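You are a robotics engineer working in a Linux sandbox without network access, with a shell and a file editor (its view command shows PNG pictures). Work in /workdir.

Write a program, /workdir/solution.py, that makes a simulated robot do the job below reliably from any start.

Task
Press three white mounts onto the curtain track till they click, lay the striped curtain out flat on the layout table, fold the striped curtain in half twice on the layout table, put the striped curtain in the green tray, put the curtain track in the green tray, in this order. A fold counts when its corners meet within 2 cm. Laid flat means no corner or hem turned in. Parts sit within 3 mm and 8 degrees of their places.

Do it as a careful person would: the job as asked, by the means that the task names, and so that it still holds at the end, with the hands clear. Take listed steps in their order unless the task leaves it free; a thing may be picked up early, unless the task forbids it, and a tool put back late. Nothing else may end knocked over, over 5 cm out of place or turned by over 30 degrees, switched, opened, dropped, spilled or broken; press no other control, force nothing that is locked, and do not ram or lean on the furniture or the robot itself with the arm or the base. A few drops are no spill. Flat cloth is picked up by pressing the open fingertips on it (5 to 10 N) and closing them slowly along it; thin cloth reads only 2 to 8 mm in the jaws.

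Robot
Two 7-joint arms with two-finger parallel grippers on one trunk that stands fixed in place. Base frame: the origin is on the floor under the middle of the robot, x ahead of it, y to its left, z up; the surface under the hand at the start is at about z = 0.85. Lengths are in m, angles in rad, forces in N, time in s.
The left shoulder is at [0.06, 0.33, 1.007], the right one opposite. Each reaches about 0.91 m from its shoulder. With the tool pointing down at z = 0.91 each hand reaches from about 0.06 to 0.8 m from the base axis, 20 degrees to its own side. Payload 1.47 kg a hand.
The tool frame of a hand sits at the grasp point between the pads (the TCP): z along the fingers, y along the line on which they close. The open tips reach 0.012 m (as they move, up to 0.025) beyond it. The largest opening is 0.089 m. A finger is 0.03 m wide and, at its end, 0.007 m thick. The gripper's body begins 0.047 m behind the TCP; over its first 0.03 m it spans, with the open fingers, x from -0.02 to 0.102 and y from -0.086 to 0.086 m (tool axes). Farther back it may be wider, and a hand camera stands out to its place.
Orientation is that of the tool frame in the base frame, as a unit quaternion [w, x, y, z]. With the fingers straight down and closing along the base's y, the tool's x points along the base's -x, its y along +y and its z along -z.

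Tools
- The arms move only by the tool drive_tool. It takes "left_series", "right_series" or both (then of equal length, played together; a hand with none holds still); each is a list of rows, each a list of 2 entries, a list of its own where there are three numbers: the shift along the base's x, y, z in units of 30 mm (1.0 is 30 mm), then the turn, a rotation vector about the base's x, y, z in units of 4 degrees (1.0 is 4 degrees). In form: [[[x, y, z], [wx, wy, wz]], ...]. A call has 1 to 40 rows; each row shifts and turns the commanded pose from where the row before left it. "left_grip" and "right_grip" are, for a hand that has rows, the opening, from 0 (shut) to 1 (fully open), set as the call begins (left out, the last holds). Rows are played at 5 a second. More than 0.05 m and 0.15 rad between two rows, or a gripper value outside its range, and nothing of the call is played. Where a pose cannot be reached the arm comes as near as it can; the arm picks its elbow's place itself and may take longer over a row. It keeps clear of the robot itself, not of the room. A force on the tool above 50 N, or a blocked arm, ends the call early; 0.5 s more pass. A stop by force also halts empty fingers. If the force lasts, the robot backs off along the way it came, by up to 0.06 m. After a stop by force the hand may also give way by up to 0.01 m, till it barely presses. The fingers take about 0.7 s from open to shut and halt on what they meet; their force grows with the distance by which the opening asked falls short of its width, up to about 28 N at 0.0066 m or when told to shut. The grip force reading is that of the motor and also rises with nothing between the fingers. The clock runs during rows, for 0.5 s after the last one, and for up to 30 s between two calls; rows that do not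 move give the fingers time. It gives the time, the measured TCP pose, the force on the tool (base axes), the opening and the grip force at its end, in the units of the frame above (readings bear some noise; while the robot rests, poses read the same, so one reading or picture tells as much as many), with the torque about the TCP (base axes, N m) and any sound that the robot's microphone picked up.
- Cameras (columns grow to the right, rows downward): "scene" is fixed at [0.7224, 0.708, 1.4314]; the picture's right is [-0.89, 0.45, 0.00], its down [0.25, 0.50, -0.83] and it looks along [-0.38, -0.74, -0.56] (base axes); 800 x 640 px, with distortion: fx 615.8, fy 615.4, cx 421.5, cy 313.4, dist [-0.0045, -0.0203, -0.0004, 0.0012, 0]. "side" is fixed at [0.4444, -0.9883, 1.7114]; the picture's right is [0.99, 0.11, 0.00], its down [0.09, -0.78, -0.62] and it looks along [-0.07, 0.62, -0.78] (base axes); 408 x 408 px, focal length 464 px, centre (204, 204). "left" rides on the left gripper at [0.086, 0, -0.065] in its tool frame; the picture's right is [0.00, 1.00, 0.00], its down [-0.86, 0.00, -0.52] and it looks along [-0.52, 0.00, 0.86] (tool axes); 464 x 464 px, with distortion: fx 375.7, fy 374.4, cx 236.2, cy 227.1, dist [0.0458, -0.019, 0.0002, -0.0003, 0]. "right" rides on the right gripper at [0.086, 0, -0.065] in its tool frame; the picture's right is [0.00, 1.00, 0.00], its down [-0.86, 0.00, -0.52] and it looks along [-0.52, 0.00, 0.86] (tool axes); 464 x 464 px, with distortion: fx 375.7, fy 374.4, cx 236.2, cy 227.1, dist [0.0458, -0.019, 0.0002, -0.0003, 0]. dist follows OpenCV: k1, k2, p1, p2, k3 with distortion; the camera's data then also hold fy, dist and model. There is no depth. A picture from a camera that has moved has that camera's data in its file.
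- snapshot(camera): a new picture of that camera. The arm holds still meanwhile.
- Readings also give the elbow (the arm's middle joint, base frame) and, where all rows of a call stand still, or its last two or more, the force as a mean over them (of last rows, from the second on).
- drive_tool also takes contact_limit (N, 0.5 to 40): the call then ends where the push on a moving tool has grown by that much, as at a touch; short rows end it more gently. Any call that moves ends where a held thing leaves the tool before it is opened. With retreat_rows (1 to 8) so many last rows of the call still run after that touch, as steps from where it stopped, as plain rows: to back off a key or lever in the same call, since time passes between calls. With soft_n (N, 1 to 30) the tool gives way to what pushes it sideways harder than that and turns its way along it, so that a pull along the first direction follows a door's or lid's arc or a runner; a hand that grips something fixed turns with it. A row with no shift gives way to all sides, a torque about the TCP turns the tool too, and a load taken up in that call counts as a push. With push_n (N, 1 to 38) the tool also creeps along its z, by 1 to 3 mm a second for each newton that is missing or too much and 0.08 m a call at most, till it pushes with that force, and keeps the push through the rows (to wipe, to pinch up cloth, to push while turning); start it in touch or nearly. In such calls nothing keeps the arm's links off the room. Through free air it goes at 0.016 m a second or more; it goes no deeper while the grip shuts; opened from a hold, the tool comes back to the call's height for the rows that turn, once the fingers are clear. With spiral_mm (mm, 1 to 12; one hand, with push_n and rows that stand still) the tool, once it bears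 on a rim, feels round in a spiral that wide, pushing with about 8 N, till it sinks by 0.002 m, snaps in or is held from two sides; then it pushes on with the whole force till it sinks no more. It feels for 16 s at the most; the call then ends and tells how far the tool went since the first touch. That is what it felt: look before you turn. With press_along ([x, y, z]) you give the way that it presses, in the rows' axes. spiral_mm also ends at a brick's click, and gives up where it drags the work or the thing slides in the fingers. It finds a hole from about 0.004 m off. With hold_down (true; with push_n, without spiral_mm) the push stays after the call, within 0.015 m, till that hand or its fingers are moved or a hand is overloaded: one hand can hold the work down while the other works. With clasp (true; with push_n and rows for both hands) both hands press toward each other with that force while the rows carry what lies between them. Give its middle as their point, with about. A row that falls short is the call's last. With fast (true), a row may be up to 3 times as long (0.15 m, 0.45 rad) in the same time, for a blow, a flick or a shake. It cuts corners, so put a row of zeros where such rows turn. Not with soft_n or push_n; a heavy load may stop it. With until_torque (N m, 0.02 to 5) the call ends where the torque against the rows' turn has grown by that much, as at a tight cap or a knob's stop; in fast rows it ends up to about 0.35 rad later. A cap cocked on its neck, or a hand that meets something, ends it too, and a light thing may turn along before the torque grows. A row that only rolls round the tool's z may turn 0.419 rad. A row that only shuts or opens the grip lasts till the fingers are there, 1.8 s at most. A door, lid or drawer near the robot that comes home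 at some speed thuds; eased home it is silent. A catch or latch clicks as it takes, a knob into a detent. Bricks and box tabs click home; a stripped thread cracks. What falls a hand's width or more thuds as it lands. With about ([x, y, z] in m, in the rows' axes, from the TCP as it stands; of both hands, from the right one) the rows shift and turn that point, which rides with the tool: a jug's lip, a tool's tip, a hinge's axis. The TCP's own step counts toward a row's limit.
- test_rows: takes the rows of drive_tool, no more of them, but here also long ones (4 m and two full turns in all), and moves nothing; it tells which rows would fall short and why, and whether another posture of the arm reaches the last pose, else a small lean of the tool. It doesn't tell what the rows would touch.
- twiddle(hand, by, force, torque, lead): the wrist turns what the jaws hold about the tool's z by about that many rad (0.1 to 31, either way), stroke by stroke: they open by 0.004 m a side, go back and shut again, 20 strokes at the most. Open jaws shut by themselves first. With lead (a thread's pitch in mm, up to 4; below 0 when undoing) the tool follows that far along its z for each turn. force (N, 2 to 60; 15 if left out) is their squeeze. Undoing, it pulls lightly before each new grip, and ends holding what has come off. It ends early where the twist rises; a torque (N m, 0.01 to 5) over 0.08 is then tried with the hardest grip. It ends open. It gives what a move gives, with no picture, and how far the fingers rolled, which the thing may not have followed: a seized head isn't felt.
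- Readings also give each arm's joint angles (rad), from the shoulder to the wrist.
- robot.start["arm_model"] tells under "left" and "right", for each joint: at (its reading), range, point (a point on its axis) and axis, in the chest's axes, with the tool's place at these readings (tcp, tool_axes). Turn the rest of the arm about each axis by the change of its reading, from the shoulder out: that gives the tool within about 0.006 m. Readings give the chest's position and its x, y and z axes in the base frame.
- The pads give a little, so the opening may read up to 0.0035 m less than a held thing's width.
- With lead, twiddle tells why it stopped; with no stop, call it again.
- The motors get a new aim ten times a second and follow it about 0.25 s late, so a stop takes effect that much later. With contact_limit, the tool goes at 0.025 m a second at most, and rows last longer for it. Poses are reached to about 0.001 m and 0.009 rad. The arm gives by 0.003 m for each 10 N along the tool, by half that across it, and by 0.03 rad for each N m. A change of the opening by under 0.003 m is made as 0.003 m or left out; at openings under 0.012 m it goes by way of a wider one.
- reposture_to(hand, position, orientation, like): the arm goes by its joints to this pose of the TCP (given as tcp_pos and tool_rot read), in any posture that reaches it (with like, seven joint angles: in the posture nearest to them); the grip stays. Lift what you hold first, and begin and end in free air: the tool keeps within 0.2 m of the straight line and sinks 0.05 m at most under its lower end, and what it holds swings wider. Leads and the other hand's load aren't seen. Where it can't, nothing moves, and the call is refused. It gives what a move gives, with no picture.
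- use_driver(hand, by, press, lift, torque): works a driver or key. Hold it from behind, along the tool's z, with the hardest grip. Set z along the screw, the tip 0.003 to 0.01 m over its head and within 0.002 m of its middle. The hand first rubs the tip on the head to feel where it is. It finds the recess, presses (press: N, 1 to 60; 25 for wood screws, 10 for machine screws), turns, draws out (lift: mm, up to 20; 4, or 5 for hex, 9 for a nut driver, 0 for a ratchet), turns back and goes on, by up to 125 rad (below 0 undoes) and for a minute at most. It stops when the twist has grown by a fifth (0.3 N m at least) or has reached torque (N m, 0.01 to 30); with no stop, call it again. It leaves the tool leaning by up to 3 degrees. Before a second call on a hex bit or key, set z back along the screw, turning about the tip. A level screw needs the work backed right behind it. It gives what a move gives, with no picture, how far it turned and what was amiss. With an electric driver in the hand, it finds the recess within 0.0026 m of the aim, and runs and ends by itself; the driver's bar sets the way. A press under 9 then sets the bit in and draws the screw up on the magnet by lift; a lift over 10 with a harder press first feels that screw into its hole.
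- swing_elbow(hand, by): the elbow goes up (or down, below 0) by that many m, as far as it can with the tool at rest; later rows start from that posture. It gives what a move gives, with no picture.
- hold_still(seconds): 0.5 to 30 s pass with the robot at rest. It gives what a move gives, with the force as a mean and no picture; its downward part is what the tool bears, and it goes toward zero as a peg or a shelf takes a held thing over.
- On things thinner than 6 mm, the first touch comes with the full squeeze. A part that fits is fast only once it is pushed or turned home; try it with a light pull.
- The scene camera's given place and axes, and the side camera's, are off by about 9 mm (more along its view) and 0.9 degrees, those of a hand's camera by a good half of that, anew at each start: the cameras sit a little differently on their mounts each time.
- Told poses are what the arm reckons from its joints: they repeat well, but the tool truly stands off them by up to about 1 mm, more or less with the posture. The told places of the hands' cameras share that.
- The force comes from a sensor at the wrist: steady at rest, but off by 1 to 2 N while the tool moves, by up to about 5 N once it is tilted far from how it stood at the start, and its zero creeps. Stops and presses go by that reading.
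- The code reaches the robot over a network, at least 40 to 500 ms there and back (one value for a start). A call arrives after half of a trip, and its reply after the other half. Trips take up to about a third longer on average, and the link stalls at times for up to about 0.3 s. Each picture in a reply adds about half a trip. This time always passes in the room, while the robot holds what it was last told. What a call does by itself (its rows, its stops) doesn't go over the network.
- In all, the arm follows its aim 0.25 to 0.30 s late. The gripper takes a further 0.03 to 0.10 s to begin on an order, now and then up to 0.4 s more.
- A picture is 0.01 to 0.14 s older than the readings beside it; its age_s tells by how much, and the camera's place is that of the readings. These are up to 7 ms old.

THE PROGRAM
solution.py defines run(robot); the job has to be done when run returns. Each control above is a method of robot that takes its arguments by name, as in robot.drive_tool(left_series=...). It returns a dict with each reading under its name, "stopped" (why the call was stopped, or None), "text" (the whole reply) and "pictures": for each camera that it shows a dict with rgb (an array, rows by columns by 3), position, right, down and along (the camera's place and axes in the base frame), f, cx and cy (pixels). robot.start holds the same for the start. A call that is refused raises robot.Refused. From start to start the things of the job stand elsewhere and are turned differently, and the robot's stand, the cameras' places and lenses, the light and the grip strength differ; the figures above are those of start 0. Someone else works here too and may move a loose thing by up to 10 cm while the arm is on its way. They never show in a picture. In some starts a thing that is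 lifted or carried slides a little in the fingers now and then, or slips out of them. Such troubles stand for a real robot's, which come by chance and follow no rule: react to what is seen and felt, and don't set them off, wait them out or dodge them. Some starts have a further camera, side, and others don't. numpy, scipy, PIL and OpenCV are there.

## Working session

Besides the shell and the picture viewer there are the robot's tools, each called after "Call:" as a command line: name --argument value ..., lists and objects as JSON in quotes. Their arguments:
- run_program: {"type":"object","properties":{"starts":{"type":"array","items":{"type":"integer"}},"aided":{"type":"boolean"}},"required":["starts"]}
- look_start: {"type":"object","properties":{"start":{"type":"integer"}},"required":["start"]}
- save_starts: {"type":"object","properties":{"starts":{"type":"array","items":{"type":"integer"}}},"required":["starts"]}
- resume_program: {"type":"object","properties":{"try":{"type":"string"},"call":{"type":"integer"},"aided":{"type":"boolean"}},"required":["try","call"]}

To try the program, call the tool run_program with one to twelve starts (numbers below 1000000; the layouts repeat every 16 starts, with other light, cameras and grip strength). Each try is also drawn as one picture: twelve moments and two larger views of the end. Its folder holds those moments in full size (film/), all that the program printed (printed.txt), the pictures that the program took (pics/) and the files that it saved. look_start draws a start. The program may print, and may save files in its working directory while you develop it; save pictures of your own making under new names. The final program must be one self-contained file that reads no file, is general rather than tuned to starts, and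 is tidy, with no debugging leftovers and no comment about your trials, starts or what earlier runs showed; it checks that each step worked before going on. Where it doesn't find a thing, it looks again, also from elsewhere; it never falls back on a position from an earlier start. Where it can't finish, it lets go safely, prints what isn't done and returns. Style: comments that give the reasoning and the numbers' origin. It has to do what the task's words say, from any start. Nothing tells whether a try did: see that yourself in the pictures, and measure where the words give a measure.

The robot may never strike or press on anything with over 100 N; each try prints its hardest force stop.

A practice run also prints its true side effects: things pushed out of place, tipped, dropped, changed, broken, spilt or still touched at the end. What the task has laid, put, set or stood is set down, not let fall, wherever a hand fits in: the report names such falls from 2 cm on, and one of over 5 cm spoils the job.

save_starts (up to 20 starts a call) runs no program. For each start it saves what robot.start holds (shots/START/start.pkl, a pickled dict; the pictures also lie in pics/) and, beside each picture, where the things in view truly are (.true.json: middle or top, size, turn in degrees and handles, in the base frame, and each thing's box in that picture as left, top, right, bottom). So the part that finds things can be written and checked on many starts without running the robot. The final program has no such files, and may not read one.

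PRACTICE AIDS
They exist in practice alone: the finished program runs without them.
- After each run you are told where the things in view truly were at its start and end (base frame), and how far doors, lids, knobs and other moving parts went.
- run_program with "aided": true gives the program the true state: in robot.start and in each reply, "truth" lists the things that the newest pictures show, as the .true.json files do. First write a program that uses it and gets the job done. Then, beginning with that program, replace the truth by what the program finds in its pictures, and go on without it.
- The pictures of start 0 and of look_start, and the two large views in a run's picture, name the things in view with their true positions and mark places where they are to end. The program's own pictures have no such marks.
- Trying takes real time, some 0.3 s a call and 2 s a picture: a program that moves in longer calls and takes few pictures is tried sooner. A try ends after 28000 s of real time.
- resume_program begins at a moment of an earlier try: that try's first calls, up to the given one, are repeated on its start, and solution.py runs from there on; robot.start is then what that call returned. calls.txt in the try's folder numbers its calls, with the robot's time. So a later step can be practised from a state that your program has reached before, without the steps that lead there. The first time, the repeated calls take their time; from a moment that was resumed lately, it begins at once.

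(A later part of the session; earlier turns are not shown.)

```bash
cd /workdir; cat prog/60_track.py prog/80_run.py
```

```text
# ---------------------------------------------------------------------------------- track and mounts

LIFT = 0.042        # clears mounts and track, yet a slip does no harm
TRACK_LIFT = 0.05   # the track's ends have to clear the tray's rim even if it sags in the jaws
JAWS = 0.042        # opening on the way down to a part: 8 mm of play a side or more
PITCHES = (0, -0.2, 0.2, -0.35, 0.35, -0.5, 0.5)    # tilting the fingers outward adds reach


def fingers(pose, opening=JAWS):
    """Points on the outline of the two fingertips."""
    return pose.drawn_back(-TIP).p[:2] + np.array(
        [side * (opening / 2 + out) * normal(unit(pose.yaw)) + along * FINGER / 2 * unit(pose.yaw)
         for side in (-1, 1) for out in (-0.006, 0.008) for along in (-1, 0, 1)])


class Scene:
    """Track, mounts and free room, as one survey shows them."""

    def __init__(self, pictures, first=None, mistaken=()):
        self.table = table = Table(pictures)
        self.track = find_track(pictures, (0.55, 0.0), (0.38, 0.65))
        self.loose, self.bare = [], []
        if self.track is None:
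            return
        plan, taken = table.plan, list(mistaken)
        for number in (-1, 0, 1):
            if has_mount(pictures, self.track.stud(number)):
                taken.append(self.track.stud(number))
            else:
                self.bare.append(number)
        for picture in pictures:
            for xy in find_mounts([picture], picture.position, 0.34):
                if all(norm(xy - other) > 0.015 for other in taken) and self.track.distance(xy) > 0.013 \
                        and xy[0] > table.edge:
                    taken.append(xy)
                    self.loose.append(Mount.resting(xy))
        away = lambda spots: np.min([norm(plan.xy - xy) for xy in spots], 0, initial=1) > 0.026
        cloth = (table.to_curtain == 0) | ((table.to_curtain < 0.035) & ~plan.wood & plan.seen & away(taken))
        self.to_cloth = plan.distance(cloth) - plan.distance(~cloth)
        # Whatever else is white before anything has been touched is paint.
        self.paint = first.paint if first else \
            (plan.grey > 0.3) & away(taken) & (self.track.distance(plan.xy) > 0.02)
        if len(self.loose) < len(self.bare):
            unknown = (plan.grey > 0.5) & ~self.misleading(plan.xy, plan.xy) & away(taken) \
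                & (table.clearance > 0.01) & (self.to_cloth > 0) & (plan.xy[..., 0] > table.edge)
            self.loose += self.toppled(pictures, plan.blurred(unknown, 0.006) > 0.3)

    def painted(self, xy):
        return self.table.plan.sample(self.paint, xy) > 0.5

    def misleading(self, ground, xy):
        return self.painted(ground) | (self.table.plan.sample(self.to_cloth, xy) < -0.01) \
            | (self.track.distance(xy) < TRACK_WIDTH / 2 + 0.001)

    def toppled(self, pictures, unknown):
        """As many mounts as are missing, from among the white patches that nothing explains."""
        fits = []
        for index in cv2.connectedComponentsWithStats(unknown.astype(np.uint8))[3][1:]:
            xy = self.table.plan.place(index[::-1])
            fits.append(max((inspect_mount(picture, xy, self.misleading) for picture in pictures
                             if abs(picture.position[1] - xy[1]) < 0.27),
                            key=lambda fit: fit[0], default=(0, None)))
        fits.sort(key=lambda fit: -fit[0])
        return [mount for score, mount in fits[:len(self.bare) - len(self.loose)] if score > 0.52]

    def room(self, points, mount=None, track=True):
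        """The least distance of the points from anything but that mount (and the track)."""
        gaps = [self.table.room(points), self.table.plan.sample(self.to_cloth, points).min()]
        gaps += [norm(points - other.head[:2]).min() - (0.013 if other.upright() else 0.02)
                 for other in self.loose if other is not mount]
        if track:
            gaps.append(self.track.distance(points).min() - TRACK_WIDTH / 2 - 0.002)
        return min(gaps)

    def way(self, start, end):
        """A point by way of which something carried low gets round the curtain."""
        def cost(via):
            line = np.concatenate([np.linspace(start, via, 20), np.linspace(via, end, 20)])
            gap = self.table.plan.sample(self.to_cloth, line)
            return norm(via - start) + norm(end - via) + np.maximum(0.06 - gap, 0).sum()
        return min([(start + end) / 2] + grid(np.arange(0.4, 0.65, 0.04), np.arange(-0.2, 0.4, 0.04)),
                   key=cost)


class TrackWork:
    """Everything that is done with the track and its mounts."""

    def __init__(self, arms):
        self.arms = arms
        self.first = None       # the scene before anything was touched
        self.mistaken = []      # spots that looked like a mount only from afar
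        self.misses = 0         # grasps in a row that failed; the next is then made another way

    def survey(self):
        """A scene with the track and all three mounts in it, or as many as can be found."""
        scenes = []
        for attempt in range(3):
            scene = Scene(self.arms.survey(attempt), self.first, self.mistaken)
            if scene.track:
                self.first = self.first or scene
                scenes.append(scene)
                if len(scene.loose) >= len(scene.bare):
                    break
        if not scenes:
            raise GiveUp('the track is nowhere to be seen')
        return max(scenes, key=lambda scene: len(scene.loose) - len(scene.bare))

    def fit_mounts(self):
        for _ in range(24):
            scene = self.survey()
            if not scene.bare and self.arms.clicks >= 3:
                return scene
            if not self.workable(scene.track):
                self.move_track(scene, self.work_place(scene))
            elif not scene.bare:
                self.press_all(scene.track)
            elif scene.loose:
                self.fit_one(scene)
            elif self.mistaken:
                self.mistaken = []
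            else:
                CurtainWork(self.arms, scene.table).pull_aside(scene.track)     # it may hide a mount
        raise GiveUp('not all mounts have clicked')

    @staticmethod
    def workable(track, spare=0.008):
        """Whether either hand gets above every stud with its fingers upright."""
        return all(reach_room(hand, Pose(at_height(track.stud(number), 0.93), 0)) > spare
                   for hand in HANDS for number in (-1, 1))

    def work_place(self, scene):
        places = [Track(xy, angle) for xy in grid(np.arange(0.38, 0.6, 0.02), np.arange(-0.12, 0.1, 0.03))
                  for angle in np.arange(0, PI, PI / 12)]
        return max((place for place in places if self.workable(place, 0.02)),
                   key=lambda place: min(scene.room(place.outline(), track=False), 0.06)
                   - 0.01 * norm(place.centre - scene.track.centre))

    def choose(self, ways, what):
        """The cheapest of these ways, or after misses one further down the list."""
        ways = sorted(ways, key=lambda way: way[0])
        if not ways:
            raise GiveUp(f'{what} is out of reach')
        return ways[3 * self.misses % len(ways)]

    # -- carrying

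    def take(self, hand, pose, width, opening=JAWS):
        """Go down round a part and shut the jaws; True if they hold something of that width.
        Cloth that is caught with it does not show in the width, but pulls at the hand."""
        arms = self.arms
        arms.settle({hand: pose.drawn_back(0.035)}, 0.001)
        if not arms.move({hand: pose}, opening, contact_limit=6):
            arms.stay([hand], 0, rest=2)
            if arms.holds(hand, width - 0.002, width + 0.001) and norm(arms.force(hand)[:2]) < 7:
                self.misses = 0
                return True
        self.misses += 1
        self.let_go(hand)
        return False

    def carry(self, hand, path, width):
        """False if the part has slipped out on the way."""
        self.arms.move({hand: path}, step=0.03, rest=1)
        return self.arms.holds(hand, width - 0.003, width + 0.003)

    def put_down(self, hand, pose):
        """Lower what the hand holds till it stands, let go and lift the hand clear."""
        self.arms.move({hand: pose.up(0.012)})
        self.arms.move({hand: pose.up(-0.008)}, contact_limit=4)
        self.let_go(hand)

    def let_go(self, hand):
        self.arms.stay([hand], min(self.arms.width(hand) + 0.014, JAWS))
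        self.arms.move({hand: self.arms.pose(hand).drawn_back(0.05)})

    # -- the track

    @staticmethod
    def track_grasp(centre, offset, yaw, pitch, roll=0.0):
        """A pose across the track, with the lowest corner of a fingertip 3 mm above the table."""
        tip = at_height(centre + offset * unit(yaw), TABLE + 0.0035 + FINGER / 2 * abs(pitch) + 0.016 * abs(roll))
        return Pose(tip, yaw, pitch * unit(yaw) + roll * normal(unit(yaw))).drawn_back(TIP)

    def track_grasps(self, scene, place, floor, detour):
        """All ways (cost, hand, yaw, offset, pitch, roll, pose at the end) to move the track there."""
        # Clear of the studs, and as near the middle as may be, so that it hangs level.
        offsets = [way * offset for offset in (0.038, 0.075, 0.146) for way in (-1, 1)]
        yaws = (scene.track.angle, scene.track.angle + PI)
        for hand, yaw, offset, pitch, roll in product(HANDS, yaws, offsets, PITCHES, (0, -0.15, 0.15)):
            grasp = legal(hand, self.track_grasp(scene.track.centre, offset, yaw, pitch, roll))
            for turned in (place.angle, place.angle + PI):
                end = legal(hand, self.track_grasp(place.centre, offset, turned, pitch).up(floor - TABLE))
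                if feasible(hand, grasp.up(LIFT), end.up(LIFT), end.up(LIFT).shifted(detour)):
                    cramped = max(0.01 - scene.room(fingers(grasp), track=False), 0)
                    cost = 10 * abs(offset) + abs(pitch) + 5 * abs(roll) + 100 * cramped \
                        + 0.1 * abs(end.yaw - grasp.yaw)
                    yield cost, hand, yaw, offset, pitch, roll, end

    def move_track(self, scene, place, floor=TABLE, detour=(0, 0)):
        """Try once to move the track to a place, coming in from `detour` off it. The next look
        tells whether that worked."""
        arms = self.arms
        _, hand, yaw, offset, pitch, roll, end = self.choose(
            self.track_grasps(scene, place, floor, detour), 'the track')
        grasp = legal(hand, self.track_grasp(scene.track.centre, offset, yaw, pitch, roll))
        arms.travel({hand: grasp.drawn_back(0.08)}, JAWS)
        guess = Track(scene.track.centre + np.clip(offset, -0.075, 0.075) * unit(yaw), yaw)
        stretch = fit_track_edges([arms.look(hand)], guess, 0.022)
        if stretch is None:
            self.misses += 1
            return
        grasp = grasp.at(grasp.p + at_height(stretch.centre - guess.centre, 0))
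        path = [pose.z(grasp.p[2] + TRACK_LIFT) for pose in (grasp, end.shifted(detour), end)]
        if self.take(hand, grasp, TRACK_WIDTH, 0.032 if roll else JAWS) and self.carry(hand, path, TRACK_WIDTH):
            self.put_down(hand, end)

    def park_track(self):
        """Get the finished track out of the curtain's way, beyond the tray; returns the table."""
        for _ in range(8):
            scene = self.fit_mounts()
            if scene.track.outline()[:, 1].max() < -0.23:
                return scene.table
            places = [Track(xy, angle) for xy in grid(np.arange(0.5, 0.75, 0.01), (-0.41,))
                      for angle in (PI / 2 - 0.2, PI / 2, PI / 2 + 0.2)]
            place = max(places, key=lambda place: min(scene.room(place.outline(), track=False), 0.06)
                        - 0.01 * place.centre[0])
            self.move_track(scene, place, detour=(-0.045, 0.28))       # round the tray's corner
        raise GiveUp('the track could not be moved out of the way')

    def into_tray(self, tray):
        """Lay the track along the left wall of the tray, beside the curtain."""
        place = Track(tray.across(0.094), tray.angle)
        for _ in range(8):
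            scene = Scene(look_at_tray(self.arms), self.first)
            if scene.track is None:
                scene = self.survey()
            if tray.holds(scene.track.outline()):
                return
            self.move_track(scene, place, TRAY_FLOOR)
        raise GiveUp('the track is not in the tray')

    # -- mounts

    @staticmethod
    def mount_grasps(scene, mounts):
        """All ways (cost, hand, mount, yaw, pitch, shift, room for the fingers) to take one of these."""
        for mount in mounts:
            yaws, pitches, shifts, best = np.arange(0, 2 * PI, PI / 12), PITCHES, (0, -0.008, 0.008), 0
            if mount.on_side():     # the fingers should point at its foot, to be tilted back later
                yaws, shifts, best = (heading(-mount.axis), heading(mount.axis)), (0,), 0.35
            elif not mount.upright():
                pitches, shifts, best = (0.2,), (0,), 0.2
            for yaw, pitch, shift in product(yaws, pitches, shifts):
                pose = mount.grasp(yaw, pitch, shift)
                room = scene.room(fingers(pose), mount)
                for hand in HANDS:
                    if feasible(hand, pose.up(LIFT)):
                        cost = 2 * abs(pitch - best) + 40 * abs(shift) + 100 * max(0.012 - room, 0) \
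                            + norm(mount.head[:2] - SHOULDER[hand][:2]) - 0.1 * yaw_room(hand, pose) \
                            + 5 * (mount.axis[:2] @ unit(yaw) > 0.5)
                        yield cost, hand, mount, yaw, pitch, shift, room

    def fit_one(self, scene):
        """Try once to fit a mount, or first to stand it where it can be taken upright."""
        arms, mounts, looks = self.arms, scene.loose, []
        for _ in range(3):
            ways = list(self.mount_grasps(scene, mounts))
            if not ways:
                return self.fetch(mounts[0])
            _, hand, mount, yaw, pitch, shift, room = self.choose(ways, 'a mount')
            if room < 0.002 and scene.track.distance(mount.head[:2]) < 0.045:
                return self.move_track(scene, self.work_place(scene))
            arms.travel({hand: mount.grasp(yaw, pitch, shift).drawn_back(0.055)}, JAWS)
            # Paint behind it may spoil one view, so the look that fits best counts.
            looks.append(inspect_mount(arms.look(hand), mount.head, scene.misleading))
            score, seen = max(looks, key=lambda look: look[0])
            if score < 0.5:
                return self.mistaken.append(mount.head[:2])
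            if seen.axis @ mount.axis > 0.9:
                break
            scene.loose[scene.loose.index(mount)], mounts = seen, [seen]
        else:
            return None
        if seen.on_side():
            yaw += wrap(heading(seen.axis) - heading(mount.axis))
        if not self.take(hand, legal(hand, seen.grasp(yaw, pitch, shift)), MOUNT_HEAD):
            return None
        mount.head, mount.axis, grasp = seen.head, seen.axis, arms.pose(hand)
        if not (seen.upright() and pitch == 0 and self.seat(scene, hand, mount, grasp)) \
                and arms.holds(hand, MOUNT_HEAD - 0.004, MOUNT_HEAD + 0.004):
            self.stand_mount(scene, hand, mount, grasp)
        return None

    def fetch(self, mount):
        """Slide a mount that has rolled far off nearer, with the fingers slanted outward."""
        arms, hand = self.arms, 'left' if mount.head[1] > 0 else 'right'
        yaw = azimuth(hand, mount.head) + PI
        grasps = [legal(hand, mount.grasp(yaw, -pitch)) for pitch in np.arange(0.3, 1.05, 0.1)]
        grasp = next((grasp for grasp in grasps if feasible(hand, grasp)), None)
        if grasp is None:
            raise GiveUp('a mount is out of reach')
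        arms.travel({hand: grasp.drawn_back(0.07)}, 0.06)
        arms.move({hand: grasp}, contact_limit=6)
        arms.stay([hand], 0, rest=2)
        if arms.holds(hand, 0.012, 0.035):
            arms.move({hand: grasp.shifted(0.12 * unit(yaw))}, contact_limit=6)
        self.let_go(hand)

    def stand_mount(self, scene, hand, mount, grasp):
        """Set the held mount on a free spot where it is easy to take. One that has toppled is
        tilted back by 1 rad or more on the way, and drops onto its foot (or side) from there."""
        here = self.arms.pose(hand)
        behind = np.array([0, 0] if mount.upright() else [0, 0.05, 0.1])[:, None]   # room for the hand
        spot = max(grid(np.arange(0.5, 0.68, 0.02), np.arange(-0.1, 0.3, 0.02) * SIDE[hand]),
                   key=lambda xy: min(scene.room(xy - behind * unit(azimuth(hand, xy)), mount), 0.06)
                   + min(reach_room(hand, Pose(at_height(xy, 0.93), 0)), 0.04)
                   - 0.02 * norm(xy - here.p[:2]) - 0.03 * scene.painted(ring(xy, 0.015)).mean())
        end = here.at(at_height(spot, grasp.p[2]))
        if mount.axis[:2] @ unit(grasp.yaw) > 0.5:      # could only be taken the wrong way round
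            end = replace(end, yaw=azimuth(hand, spot) + SIDE[hand] * PI / 2)
        elif not mount.upright():
            pitch = max(grasp.lean @ unit(grasp.yaw) - ON_SIDE, -1.0)
            end = pitched(Mount.resting(spot).head, azimuth(hand, spot) + PI, pitch, norm(mount.head - grasp.p))
        end = legal(hand, end)
        if self.carry(hand, [here.z(grasp.p[2] + LIFT), end.up(LIFT)], MOUNT_HEAD):
            self.put_down(hand, end)

    def seat(self, scene, hand, mount, grasp):
        """Put the held mount on a bare stud and press it; False if the hand still has it."""
        arms, track = self.arms, scene.track
        # The jaws centre the mount between them; along their width it stays where it stood.
        offset = (grasp.p - mount.head)[:2] @ unit(grasp.yaw)
        below_tcp = grasp.p[2] - TABLE - MOUNT_HEIGHT
        dot = find_held_mount(arms.look(hand), below_tcp, abs(offset) + 0.005)
        # Hover across the track and 25 mm past the stud, so that the camera sees it.
        hovers = [(number, legal(hand, Pose(at_height(track.stud(number) + (0.025 + offset) * unit(yaw),
                                                      grasp.p[2] + LIFT), yaw)))
                  for number in scene.bare for yaw in (track.angle - PI / 2, track.angle + PI / 2)]
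        number, hover = max(hovers, key=lambda way: min(yaw_room(hand, way[1]), 0.8)
                            + min(reach_room(hand, way[1]), 0.02) * 30
                            - 0.05 * abs(way[1].yaw - grasp.yaw))
        via = grasp.toward(hover, 0.5).at(at_height(scene.way(grasp.p[:2], hover.p[:2]), hover.p[2]))
        if not (self.carry(hand, [grasp.up(LIFT), via, hover], MOUNT_HEAD) and arms.settle({hand: hover}, 0.003)):
            return False
        picture = arms.look(hand)
        stud, dot_now = find_stud(picture, track, number), find_held_mount(picture, below_tcp, 0.02)
        # If the mount has slid in the jaws, one picture cannot tell which way.
        slid = dot is not None and (dot_now is None or norm(dot_now - dot) > 0.0035)
        if stud is None or slid:
            return False
        home = hover.at(at_height(stud + offset * unit(hover.yaw), grasp.p[2] + TRACK_TOP - TABLE))
        start = home.up(STUD_HEIGHT + 0.003)
        if not self.carry(hand, [home.z(hover.p[2]), start], MOUNT_HEAD) or arms.force(hand)[2] > 5:
            return False
        arms.settle({hand: start}, 0.0004)
        if not (arms.arrived({hand: start}, 0.0015) and self.press(hand, home)):
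            return False
        self.let_go(hand)
        return True

    def press(self, hand, home):
        """Press the held mount till it clicks; True if it has gone down over the stud."""
        arms, clicks = self.arms, self.arms.clicks
        down = lambda: arms.pose(hand).p[2] < home.p[2] + 0.003
        arms.move({hand: home.up(0.001)}, contact_limit=4)
        if not down():      # it bears on the stud's top or chamfer
            arms.stay([hand], push_n=25, spiral_mm=4)
        for force in (25, 35):
            if arms.clicks == clicks and down():
                arms.stay([hand], rest=5, push_n=force)
        return arms.holds(hand, MOUNT_HEAD - 0.004, MOUNT_HEAD + 0.004) and (arms.clicks > clicks or down())

    def press_all(self, track):
        """Press the mounts that sit on the studs with shut fingertips till all have clicked."""
        arms = self.arms
        for number in (-1, 0, 1):
            if arms.clicks < 3:
                hand = 'left' if track.stud(number)[1] > 0 else 'right'
                top = Pose(at_height(track.stud(number), TRACK_TOP + MOUNT_HEIGHT + TIP), PI)
                arms.travel({hand: top.up(0.015)}, 0)
                arms.move({hand: legal(hand, top)}, contact_limit=4)
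                arms.stay([hand], rest=5, push_n=30)
        arms.clicks = max(arms.clicks, 3)       # what takes 30 N without a sound is home already


def look_at_tray(arms):
    arms.travel({'right': overhead((0.48, -0.46), 1.3)})
    return [arms.look('right')]


# ---------------------------------------------------------------------------------- the job

def steps(arms):
    """Do the job, yielding after each of STEPS."""
    arms.calibrate()
    track = TrackWork(arms)
    track.fit_mounts()
    yield
    curtain = CurtainWork(arms, track.park_track())
    packet = curtain.fold_twice()
    yield
    curtain.stow(packet)
    yield
    track.into_tray(curtain.tray())
    yield


STEPS = ('pressing the mounts on', 'laying out and folding the curtain',
         'putting the curtain in the tray', 'putting the track in the tray')


def run(robot):
    arms, done = Arms(robot), 0
    try:
        for _ in steps(arms):
            done += 1
        print('Done.')
    except (GiveUp, robot.Refused) as trouble:
        print(f'Not done: {STEPS[done]} ({trouble})', *STEPS[done + 1:], sep='; ')
    arms.withdraw()
```

```bash
cd /workdir; cat prog/10_base.py prog/20_pictures.py prog/40_cloth.py
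```

```text
"""Fit three mounts to a curtain track, lay out and fold a curtain, and put both in the tray.

All looking is done with the two hand cameras, which are first calibrated on the grain of the
table. Every step is a loop of look, act, look again, so whatever slips or is moved is simply
found anew. Sizes of things were measured in the pictures; those of the robot are from its data.
"""
import math
from dataclasses import dataclass, replace
from itertools import permutations, product

import cv2
import numpy as np
from scipy.optimize import least_squares
from scipy.spatial.transform import Rotation

PI = math.pi
HANDS = ('left', 'right')
SIDE = {'left': 1, 'right': -1}
OTHER = {'left': 'right', 'right': 'left'}
SHOULDER = {'left': np.array([0.06, 0.33, 1.007]), 'right': np.array([0.06, -0.33, 1.007])}
OPEN = 0.089                        # widest opening of the jaws
TIP = 0.025                         # fingertips beyond the TCP with the jaws nearly shut
FINGER = 0.03                       # width of a finger
TABLE = 0.85

MOUNT_HEIGHT, MOUNT_HEAD, MOUNT_NECK = 0.022, 0.026, 0.017
ON_SIDE = 1.27                      # tilt of a mount that rests on the rims of head and foot
TRACK_LENGTH, TRACK_WIDTH, TRACK_TOP = 0.312, 0.018, TABLE + 0.012
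STUD_PITCH, STUD_HEIGHT, STUD_WIDTH = 0.115, 0.008, 0.0055
CLOTH_LONG, CLOTH_SHORT = 0.40, 0.32    # the white tape runs along a long edge
STRIPE_PITCH = 0.0373                   # ten stripes, set evenly about the middle
TRAY_SIZE, TRAY_RIM, TRAY_FLOOR = (0.37, 0.28), TABLE + 0.035, TABLE + 0.004


class GiveUp(Exception):
    """A step could not be done, even after trying again."""


# ---------------------------------------------------------------------------------- geometry

def wrap(angle):
    return (angle + PI) % (2 * PI) - PI


def unit(angle):
    return np.array([math.cos(angle), math.sin(angle)])


def heading(v):
    return math.atan2(v[1], v[0])


def norm(v):
    return np.linalg.norm(v, axis=-1)


def normal(v):
    """The level vector turned a quarter turn to the left."""
    return np.array([-v[1], v[0]])


def grid(xs, ys):
    return [np.array([x, y]) for x in xs for y in ys]


def at_height(xy, z):
    xy = np.asarray(xy, float)[..., :2]
    return np.concatenate([xy, np.full(xy.shape[:-1] + (1,), z)], -1)


@dataclass
class Pose:
    """A tool pose. At yaw 0 the fingers point down and the camera is on the robot's side; the
    tool is then tilted so that the fingers point along `lean`, whose length is the angle."""
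    p: np.ndarray
    yaw: float
    lean: np.ndarray = (0.0, 0.0)

    def __post_init__(self):
        self.p, self.lean = np.array(self.p, float), np.array(self.lean, float)

    def axes(self):
        tilt = Rotation.from_rotvec([self.lean[1], -self.lean[0], 0])
        return (tilt * Rotation.from_rotvec([0, 0, self.yaw])).as_matrix() @ np.diag([-1., 1., -1.])

    def toward(self, other, t):
        return Pose(self.p + t * (other.p - self.p), self.yaw + t * (other.yaw - self.yaw),
                    self.lean + t * (other.lean - self.lean))

    def at(self, p):
        return replace(self, p=p)

    def z(self, z):
        return self.at(at_height(self.p, z))

    def shifted(self, xy):
        return self.at(self.p + at_height(xy, 0))

    def up(self, dz):
        return self.z(self.p[2] + dz)

    def drawn_back(self, distance):
        """Moved back along the fingers."""
        return self.at(self.p - distance * self.axes()[:, 2])


def azimuth(hand, p):
    return heading(np.asarray(p)[:2] - SHOULDER[hand][:2])


def legal(hand, pose):
    """The same pose with its yaw in the one turn that the last joint allows. That turn begins
    at the arm's azimuth; crossing its end would swing the elbow down onto the table."""
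    start = azimuth(hand, pose.p)
    return replace(pose, yaw=start + SIDE[hand] * ((SIDE[hand] * (pose.yaw - start)) % (2 * PI)))


def yaw_room(hand, pose):
    """How far the last joint is from its limit, in rad."""
    return abs(wrap(pose.yaw - azimuth(hand, pose.p)))


def reach_room(hand, pose):
    """Reach to spare, in m. By the arm model the wrist centre lies 0.247 behind the TCP and
    0.076 toward the shoulder, and gets at most 0.649 from the shoulder."""
    along = pose.axes()[:, 2]
    wrist = pose.p - 0.247 * along - SHOULDER[hand]
    outward = wrist - along * (wrist @ along)
    return 0.649 - norm(wrist - 0.076 * outward / norm(outward))


def pitched(point, yaw, pitch, depth):
    """The pose, tilted about the closing line, that has `point` that deep beyond the TCP."""
    return Pose(point, yaw, pitch * unit(yaw)).drawn_back(depth)


def tilted(pose, lean):
    """The pose given that lean about its fingertips."""
    return replace(pose.drawn_back(-TIP), lean=lean).drawn_back(TIP)


def within_reach(hand, pose):
    """The pose with its fingers pointing just so far outward that the arm gets there."""
    for slant in np.arange(0, 0.6, 0.05):
        reaching = tilted(pose, slant * unit(azimuth(hand, pose.p)))
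        if reach_room(hand, reaching) > 0.012:
            break
    return reaching


def feasible(hand, *poses):
    return all(reach_room(hand, p) > 0.008 and yaw_room(hand, p) > 0.45 for p in poses)


# ---------------------------------------------------------------------------------- pictures

class Picture:
    """A hand camera's picture, with its geometry and its colours relative to the table's wood.

    Colour is kept as log(R/G) and log(G/B): these hardly change in shadow, and taking off the
    wood's own values removes the camera's colour cast.
    """

    def __init__(self, data, tool, opening, error=np.zeros(6)):
        self.told = np.array(data['position'], float), np.array(
            [data['right'], data['down'], data['along']], float).T
        self.lens = np.array([[data['f'], 0, data['cx']],
                              [0, data.get('fy', data['f']), data['cy']], [0, 0, 1]], float)
        self.dist = np.array(data.get('dist', [0] * 5), float)
        self.tool, self.opening = tool, opening
        self.correct(error)
        rgb = cv2.GaussianBlur(np.asarray(data['rgb'], np.float32), (0, 0), 0.7) + 4
        self.light = np.log(rgb.mean(2))
        red, yellow = np.log(rgb[..., 0] / rgb[..., 1]), np.log(rgb[..., 1] / rgb[..., 2])
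        # Wood reads about (0.22, 0.35) and fills most of any view; home in on its own value.
        wood = np.array([0.22, 0.35])
        for spread in (0.2, 0.12, 0.08):
            near = (abs(red - wood[0]) < spread) & (abs(yellow - wood[1]) < 1.4 * spread)
            if near.any():
                wood = np.median(red[near]), np.median(yellow[near])
        self.red, self.yellow = red - np.float32(wood[0]), yellow - np.float32(wood[1])
        self.light -= np.median(self.light[near] if near.any() else self.light)

    def correct(self, error):
        """Apply the camera's mounting error: a shift and a turn in its own axes."""
        position, axes = self.told
        self.position = position + axes @ error[:3]
        self.axes = axes @ Rotation.from_rotvec(error[3:]).as_matrix()

    def pixel(self, points):
        q = (np.asarray(points, float) - self.position) @ self.axes
        depth = np.maximum(q[..., 2], 1e-3)
        x, y = q[..., 0] / depth, q[..., 1] / depth
        k1, k2, p1, p2, k3 = self.dist
        r2 = np.minimum(x * x + y * y, 1.5)     # the lens model only holds inside the picture
        gain = 1 + r2 * (k1 + r2 * (k2 + r2 * k3))
        u = x * gain + 2 * p1 * x * y + p2 * (r2 + 2 * x * x)
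        v = y * gain + p1 * (r2 + 2 * y * y) + 2 * p2 * x * y
        return np.stack([u, v], -1) * np.diag(self.lens)[:2] + self.lens[:2, 2]

    def point(self, pixels, z):
        """Where the rays of these pixels (n by 2) meet the level z."""
        flat = cv2.undistortPoints(np.asarray(pixels, float)[:, None], self.lens, self.dist)[:, 0]
        rays = at_height(flat, 1.0) @ self.axes.T
        return (self.position + rays * (z - self.position[2]) / rays[:, 2:])[:, :2]

    def clear(self):
        """1 where the view is not hidden by the hand's own fingers and their links."""
        mask = np.ones(self.light.shape, np.uint8)
        half, tip = self.opening / 2, TIP + 0.001 - 1.64 * self.opening ** 2
        for side in (-1, 1):
            hull = [[x, side * y, z] for x in (-0.016, 0.016) for y, z in (
                (half - 0.001, tip), (half + 0.009, tip), (half - 0.001, -0.05),
                (half + 0.018, tip - 0.03), (half + 0.045, -0.05))]
            outline = self.pixel(self.tool.p + np.array(hull) @ self.tool.axes().T)
            cv2.fillConvexPoly(mask, cv2.convexHull(outline.round().astype(np.int32)), 0)
        return mask


class Plan:
    """Pictures redrawn from straight above on the level z, in a grid that is turned by `turn`
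    about `origin`. Each cell comes from the picture that sees it most steeply."""

    def __init__(self, pictures, z, cell, origin, half_size, turn=0.0):
        self.cell, self.origin = cell, np.asarray(origin, float)[:2]
        self.frame = np.array([unit(turn), normal(unit(turn))])
        self.middle = np.round(np.broadcast_to(half_size, 2) / cell).astype(int)
        shape = tuple(2 * self.middle + 1)
        self.xy = self.place(np.stack(np.indices(shape), -1))
        self.light, self.red, self.yellow = np.zeros((3,) + shape, np.float32)
        best = np.full(shape, np.inf)
        for picture in pictures:
            uv = picture.pixel(at_height(self.xy, z)).astype(np.float32)
            warp = lambda image: cv2.remap(image, uv[..., 0], uv[..., 1], cv2.INTER_LINEAR)
            off = norm(self.xy - picture.position[:2])
            use = (warp(picture.clear().astype(np.float32)) > 0.99) & (off < best)
            best[use] = off[use]
            for name in ('light', 'red', 'yellow'):
                getattr(self, name)[use] = warp(getattr(picture, name))[use]
        self.seen = np.isfinite(best)
        # White, grey and black read about (-0.17, -0.27): `pale` is 1 there and 0 on wood.
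        self.pale = -(self.red + self.yellow) / 0.44
        self.wood = self.seen & (abs(self.red) < 0.11) & (abs(self.pale) < 0.55) \
            & (self.light > -1.1)
        self.grey = np.clip((self.pale - 0.3) / 0.4, 0, 1) * self.seen \
            * (self.pale < 2) * (self.red > -0.42) * (self.red < 0.05)

    def place(self, index):
        return self.origin + (np.asarray(index) - self.middle) * self.cell @ self.frame

    def index(self, xy):
        return (np.asarray(xy)[..., :2] - self.origin) @ self.frame.T / self.cell + self.middle

    def sample(self, image, xy):
        index = self.index(xy).astype(np.float32)
        rows = index.reshape(-1, index.shape[-2] if index.ndim > 1 else 1, 2)
        values = cv2.remap(image.astype(np.float32), rows[..., 1], rows[..., 0], cv2.INTER_LINEAR)
        return values.reshape(index.shape[:-1])

    def morph(self, mask, operation, diameter):
        size = int(round(diameter / self.cell)) | 1
        disc = cv2.getStructuringElement(cv2.MORPH_ELLIPSE, (size, size))
        return cv2.morphologyEx(mask.astype(np.uint8), operation, disc) > 0

    def opened(self, mask, diameter):
        return self.morph(mask, cv2.MORPH_OPEN, diameter)

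    def closed(self, mask, diameter):
        return self.morph(mask, cv2.MORPH_CLOSE, diameter)

    def distance(self, mask):
        """Distance from each cell to the mask, in m."""
        return cv2.distanceTransform((~mask).astype(np.uint8), cv2.DIST_L2, 5) * self.cell

    def blurred(self, image, sigma):
        return cv2.GaussianBlur(image.astype(np.float32), (0, 0), sigma / self.cell)


def peak(scores):
    """The index of the highest score, to a fraction of a cell, and that score."""
    top = np.unravel_index(scores.argmax(), scores.shape)
    index = np.array(top, float)
    for axis, i in enumerate(top):
        if 0 < i < scores.shape[axis] - 1:
            low, mid, high = (scores[top[:axis] + (i + k,) + top[axis + 1:]] for k in (-1, 0, 1))
            index[axis] += 0.5 * (low - high) / min(low - 2 * mid + high, -1e-9)
    return index, scores[top]


def largest(mask):
    count, labels, stats, _ = cv2.connectedComponentsWithStats(mask.astype(np.uint8))
    return labels == 1 + np.argmax(stats[1:, cv2.CC_STAT_AREA]) if count > 1 else mask


def match_grain(pictures, search):
    """Spots of the table's grain seen in two pictures: (i, j, pixels in i, pixels in j)."""
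    half, plans = 16, []       # patches of 33 mm hold a knot or two
    for picture in pictures:
        plan = Plan([picture], TABLE, 0.001, (0.52, 0.05), (0.33, 0.5))
        grain = plan.blurred(plan.light, 0.001) - plan.blurred(plan.light, 0.004)
        flat = plan.distance(plan.opened(~plan.wood, 0.005)) > 0.022
        plans.append((grain, flat))
    reach, matches = half + search, []
    inner = np.zeros_like(flat)
    inner[reach:-reach, reach:-reach] = True
    for i, (grain, flat) in enumerate(plans):
        for j, (other, other_flat) in enumerate(plans[:i]):
            spots = cv2.goodFeaturesToTrack(grain, 40, 0.01, 15, blockSize=7,
                                            mask=(flat & other_flat & inner).astype(np.uint8))
            pairs = []
            for col, row in [] if spots is None else spots[:, 0].astype(int):
                cut = lambda image, n: image[row - n:row + n + 1, col - n:col + n + 1]
                shift, score = peak(cv2.matchTemplate(cut(other, reach), cut(grain, half),
                                                      cv2.TM_CCOEFF_NORMED))
                if score > 0.7 and abs(shift - search).max() < search:
                    pairs.append([[row, col], [row, col] + shift - search])
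            if len(pairs) > 2:
                spots = at_height(plan.place(pairs), TABLE)
                matches.append((i, j, pictures[i].pixel(spots[:, 0]),
                                pictures[j].pixel(spots[:, 1])))
    return matches


def camera_errors(shots):
    """Mounting errors of the hand cameras that make all (hand, picture) agree about the table."""
    pictures = [picture for _, picture in shots]
    spread = np.tile([0.005] * 3 + [0.009] * 3, 2)      # as the robot's data give it

    def misfit(errors):
        for hand, picture in shots:
            picture.correct(errors.reshape(2, 6)[HANDS.index(hand)])
        gaps = [(pictures[i].point(a, TABLE) - pictures[j].point(b, TABLE)).ravel() / 0.0005
                for i, j, a, b in matches]
        return np.concatenate(gaps + [errors / spread])

    errors = np.zeros(12)
    for search in (28, 5):                              # mm: first wide, then fine
        matches = match_grain(pictures, search)
        for loss in ('soft_l1', 'cauchy'):
            errors = least_squares(misfit, errors, loss=loss, x_scale=spread).x
        misfit(errors)
    return dict(zip(HANDS, errors.reshape(2, 6)))


# ---------------------------------------------------------------------------------- seeing the curtain

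FOLDED_SIZE = ([0.407, 0.326], [0.334, 0.207], [0.207, 0.168])     # outlines after 0, 1 and 2 folds


def orange(plan):
    """Body and hem of the striped curtain. Glare takes the hem's (red, yellow) down to
    (0.2, -0.07); the red swatch reads (0.6, -0.17)."""
    return plan.opened((plan.red > 0.16) & (plan.yellow > 0.4 * plan.red - 0.22), 0.003)


def line_through(points):
    middle = points.mean(0)
    direction = np.linalg.svd(points - middle, full_matrices=False)[2][0]
    return middle, direction * np.sign(direction @ (points[-1] - points[0]) + 1e-12)


def crossing(a, b):
    """Where two lines (point, direction) meet."""
    return a[0] + a[1] * ((b[0] - a[0]) @ normal(b[1])) / (a[1] @ normal(b[1]) + 1e-12)


@dataclass
class Corner:
    """A corner of the curtain, with the directions in which its two edges leave it."""
    xy: np.ndarray
    edges: list
    number: int             # of its point on the outline
    taped: bool
    clear: bool             # square, with hem or tape on both edges; else it may be turned in


class Cloth:
    """The striped curtain from above: orange with cream stripes, a white tape along one edge
    and a dark hem along the other three. An edge that shows neither is a fold."""

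    def __init__(self, pictures, near, table):
        self.plan = plan = Plan(pictures, TABLE + 0.002, 0.001, near, (0.42, 0.5))
        # Closing by 20 mm bridges the cream stripes, by 45 mm the tape as well.
        core = largest(plan.closed(orange(plan), 0.02))
        self.found = core.sum() * plan.cell ** 2 > 0.004
        if not self.found:
            return
        close_by = plan.distance(core) < 0.035
        coloured = orange(plan) & close_by
        white = (plan.pale > 0.5) & (plan.grey > 0) & (plan.light > -0.6) & close_by \
            & (plan.closed(coloured, 0.045) | ~table.marked(plan.xy))
        self.tape = plan.opened(plan.closed(white, 0.003), 0.014)   # too wide for a stripe
        # From body to hem the hue, (G - B) / (R - B), drops by 0.09 and the light by 0.3.
        red, blue = np.exp(plan.red + 0.17), np.exp(-plan.yellow - 0.27)
        self.shade = ((1 - blue) / np.maximum(red - blue, 1e-3) / 0.09 + plan.light / 0.3) / 2
        self.coloured = coloured
        # A 3 mm strip of the body shows outside the tape, whose corners the opening has rounded.
        fringe = (plan.distance(self.tape) < 0.006) & (white | (plan.red > 0.08))
        body = largest(plan.closed(core | coloured | self.tape | fringe, 0.016))
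        # Tape that lies on paint leaves a notch.
        body |= plan.closed(body, 0.09) & (plan.distance((plan.pale > 0.5) & table.marked(plan.xy)) < 0.006)
        border = max(cv2.findContours(body.astype(np.uint8), cv2.RETR_EXTERNAL,
                                      cv2.CHAIN_APPROX_NONE)[0], key=len)
        self.body = cv2.fillPoly(np.zeros(body.shape, np.uint8), [border], 1) > 0
        self.tape &= self.body
        self.centre = plan.xy[self.body].mean(0)
        self.whole = plan.distance(~plan.seen)[self.body].min() > 0.003
        # The outline in steps of 1 mm, running anticlockwise.
        points = plan.place(border[:, 0, ::-1])
        if cv2.contourArea(points.astype(np.float32), oriented=True) < 0:
            points = points[::-1]
        run = np.cumsum(norm(points - np.roll(points, 1, 0)))
        self.outline = np.stack([np.interp(np.arange(0, run[-1], 0.001), run, c) for c in points.T], -1)
        # Where the tape lies on paint, white on white, the outline is a guess.
        self.sure = plan.sample(plan.distance(plan.opened((plan.pale > 0.5) & table.marked(plan.xy) & ~self.body, 0.008)),
                                self.outline) > 0.006
        self.sure |= plan.sample(plan.distance(plan.opened(coloured, 0.008)), self.outline) < 0.003

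    def stretch(self, start, first, last):
        """Outline points from `first` to `last` mm on from the point numbered `start`."""
        return self.outline[(start + np.linspace(first, last, abs(last - first) + 1).astype(int))
                            % len(self.outline)]

    def trim(self, start, way, inward):
        """'tape' or 'hem' if the outline shows that from this point on, else None. The hem is
        14 to 21 mm wide and the tape runs from 3 to 28 mm inside the edge."""
        def band(image, first, last, depths):
            return self.plan.sample(image, self.stretch(start, first * way, last * way)
                                    + np.array(depths)[:, None, None] * inward)

        if band(self.tape, 10, 48, [0.013]).mean() > 0.7:
            return 'tape'
        hem, body = (32, 48, [0.005, 0.007, 0.009]), (32, 62, np.arange(0.025, 0.045, 0.002))
        plain = band(self.coloured, *body) > 0.9        # between the stripes
        if band(self.coloured, *hem).mean() > 0.7 and plain.mean() > 0.15 \
                and np.median(band(self.shade, *body)[plain]) - np.median(band(self.shade, *hem)) > 0.55:
            return 'hem'
        return None

    def corners(self):
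        """The sharp bends of the outline that are, or may be, corners of the curtain."""
        ahead, behind = (np.roll(self.outline, n, 0) - self.outline for n in (-30, 30))
        angle = np.arctan2(ahead[:, 0] * behind[:, 1] - ahead[:, 1] * behind[:, 0],
                           (ahead * behind).sum(1)) % (2 * PI)
        sharpest = np.min([np.roll(angle, n) for n in range(-20, 21)], 0)
        to_tape = self.plan.distance(self.tape)
        for i in np.flatnonzero((angle == sharpest) & (angle < 2.3)):
            lines = [line_through(self.stretch(i, 5 * way, 36 * way)) for way in (1, -1)]
            xy, edges = crossing(*lines), [line[1] for line in lines]
            trims = [self.trim(i, 1, normal(edges[0])), self.trim(i, -1, -normal(edges[1]))]
            clear = norm(xy - self.outline[i]) < 0.012 and abs(edges[0] @ edges[1]) < 0.45 \
                and None not in trims and 'hem' in trims
            if not clear:
                middle = heading(ahead[i]) + angle[i] / 2
                xy, edges = self.outline[i], [unit(middle - PI / 4), unit(middle + PI / 4)]
            yield Corner(xy, edges, i, self.plan.sample(to_tape, xy) < 0.03, clear)

    def edges(self):
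        """Pairs of corners with a real edge between them, and how much that is in doubt."""
        for a, b in permutations(list(self.corners()), 2):
            gap, run = norm(b.xy - a.xy), (b.number - a.number) % len(self.outline)
            if 0.14 < gap and run < 1300 * gap + 20:
                trims = [self.trim(a.number + n, 1, normal(line_through(self.stretch(a.number + n, 20, 60))[1]))
                         for n in range(-20, run - 60, 20)]
                bent = 2 - (a.edges[0] - b.edges[1]) @ (b.xy - a.xy) / gap
                folded = trims.count(None) / len(trims)
                if bent < 1:
                    yield a, b, bent + folded + (2 - a.clear - b.clear) * (1.5 if folded < 0.5 else 4)

    def tape_ends(self):
        """Points on the visible tape 15 mm from its two ends, the right one first."""
        points = self.plan.xy[self.tape]
        if len(points) < 200:
            return []
        middle, direction = line_through(points)
        along = (points - middle) @ direction * np.sign(direction[1] + 1e-9)
        ends = [points[abs(along - limit) < 0.03] for limit in (along.min(), along.max())]
        return [end[norm(end - np.median(end, axis=0)).argmin()] for end in ends]

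    def quadrangle(self):
        """The corners, anticlockwise, of four straight sides fitted to the outline, and the
        outline's largest distance from those sides."""
        outline = self.outline[self.sure]
        box = cv2.boxPoints(cv2.minAreaRect(outline.astype(np.float32))).astype(float)
        box = box[np.argsort([heading(c - box.mean(0)) for c in box])]
        for _ in range(2):
            sides = [(a, (b - a) / norm(b - a)) for a, b in zip(box, np.roll(box, -1, 0))]
            off = np.array([abs((outline - a) @ normal(d)) for a, d in sides])
            own = [outline[off.argmin(0) == k] for k in range(4)]
            if min(map(len, own)) < 20:
                return box, np.inf
            lines = [line_through(points) for points in own]
            box = np.array([crossing(lines[k - 1], lines[k]) for k in range(4)])
        return box, off.min(0).max()

    def flaw(self, folds=0):
        """How far, in m, the outline is from that of the curtain lying flat, folded that often.
        A corner that is turned in by 2 cm leaves the outline 1 cm inside the straight sides."""
        box, ragged = self.quadrangle()
        sides = norm(np.roll(box, -1, 0) - box)
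        size = np.roll(FOLDED_SIZE[folds] * 2, int(sides[1] + sides[3] > sides[0] + sides[2]))
        skew = abs(norm(box[0] - box[2]) - norm(box[1] - box[3])) / 2
        return max(abs(sides - size).max(), skew, 1.5 * ragged) if self.whole else np.inf

    def between_stripes(self, xy, long):
        """The point nearest to xy, in the direction `long`, that is midway between two stripes."""
        along = np.arange(-1.5, 1.5, 0.02) * STRIPE_PITCH
        cream = self.plan.sample(self.plan.blurred(self.plan.pale, 0.003), xy + along[:, None] * long)
        return xy + np.angle(-cream @ np.exp(2j * PI * along / STRIPE_PITCH)) / (2 * PI) * STRIPE_PITCH * long

    def spread(self):
        """The share of the curtain's area that its outline covers."""
        return self.body.sum() * self.plan.cell ** 2 / (CLOTH_LONG * CLOTH_SHORT)


class Table:
    """What lies on the table that is no part of the job, from a view of all of it."""

    def __init__(self, pictures):
        self.plan = plan = Plan(pictures, TABLE, 0.002, (0.5, 0), (0.42, 0.8))
        curtain = plan.distance(largest(plan.closed(orange(plan), 0.02)))
        other = plan.seen & ~plan.wood & (curtain > 0.035)
        # The paint spots are flat and at most 5 cm across, so they are in nobody's way.
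        things = plan.opened(other & (plan.grey < 0.1), 0.012) | plan.opened(other, 0.06)
        self.marks = plan.distance(plan.seen & (plan.pale > 0.4) & (curtain > 0.035)) < 0.004
        self.clearance = plan.distance(things)
        self.to_curtain = curtain
        wood = plan.xy[plan.opened(plan.wood, 0.02) & (abs(plan.xy[..., 1]) < 0.3)]
        self.edge = np.percentile(wood[:, 0], 0.5)      # x of the table's near edge

    def marked(self, xy):
        return self.plan.sample(self.marks, xy) > 0.5

    def room(self, xy):
        """The least distance of these points from other things and from the table's edge."""
        return min(self.plan.sample(self.clearance, xy).min(), np.min(xy[..., 0]) - self.edge)
```

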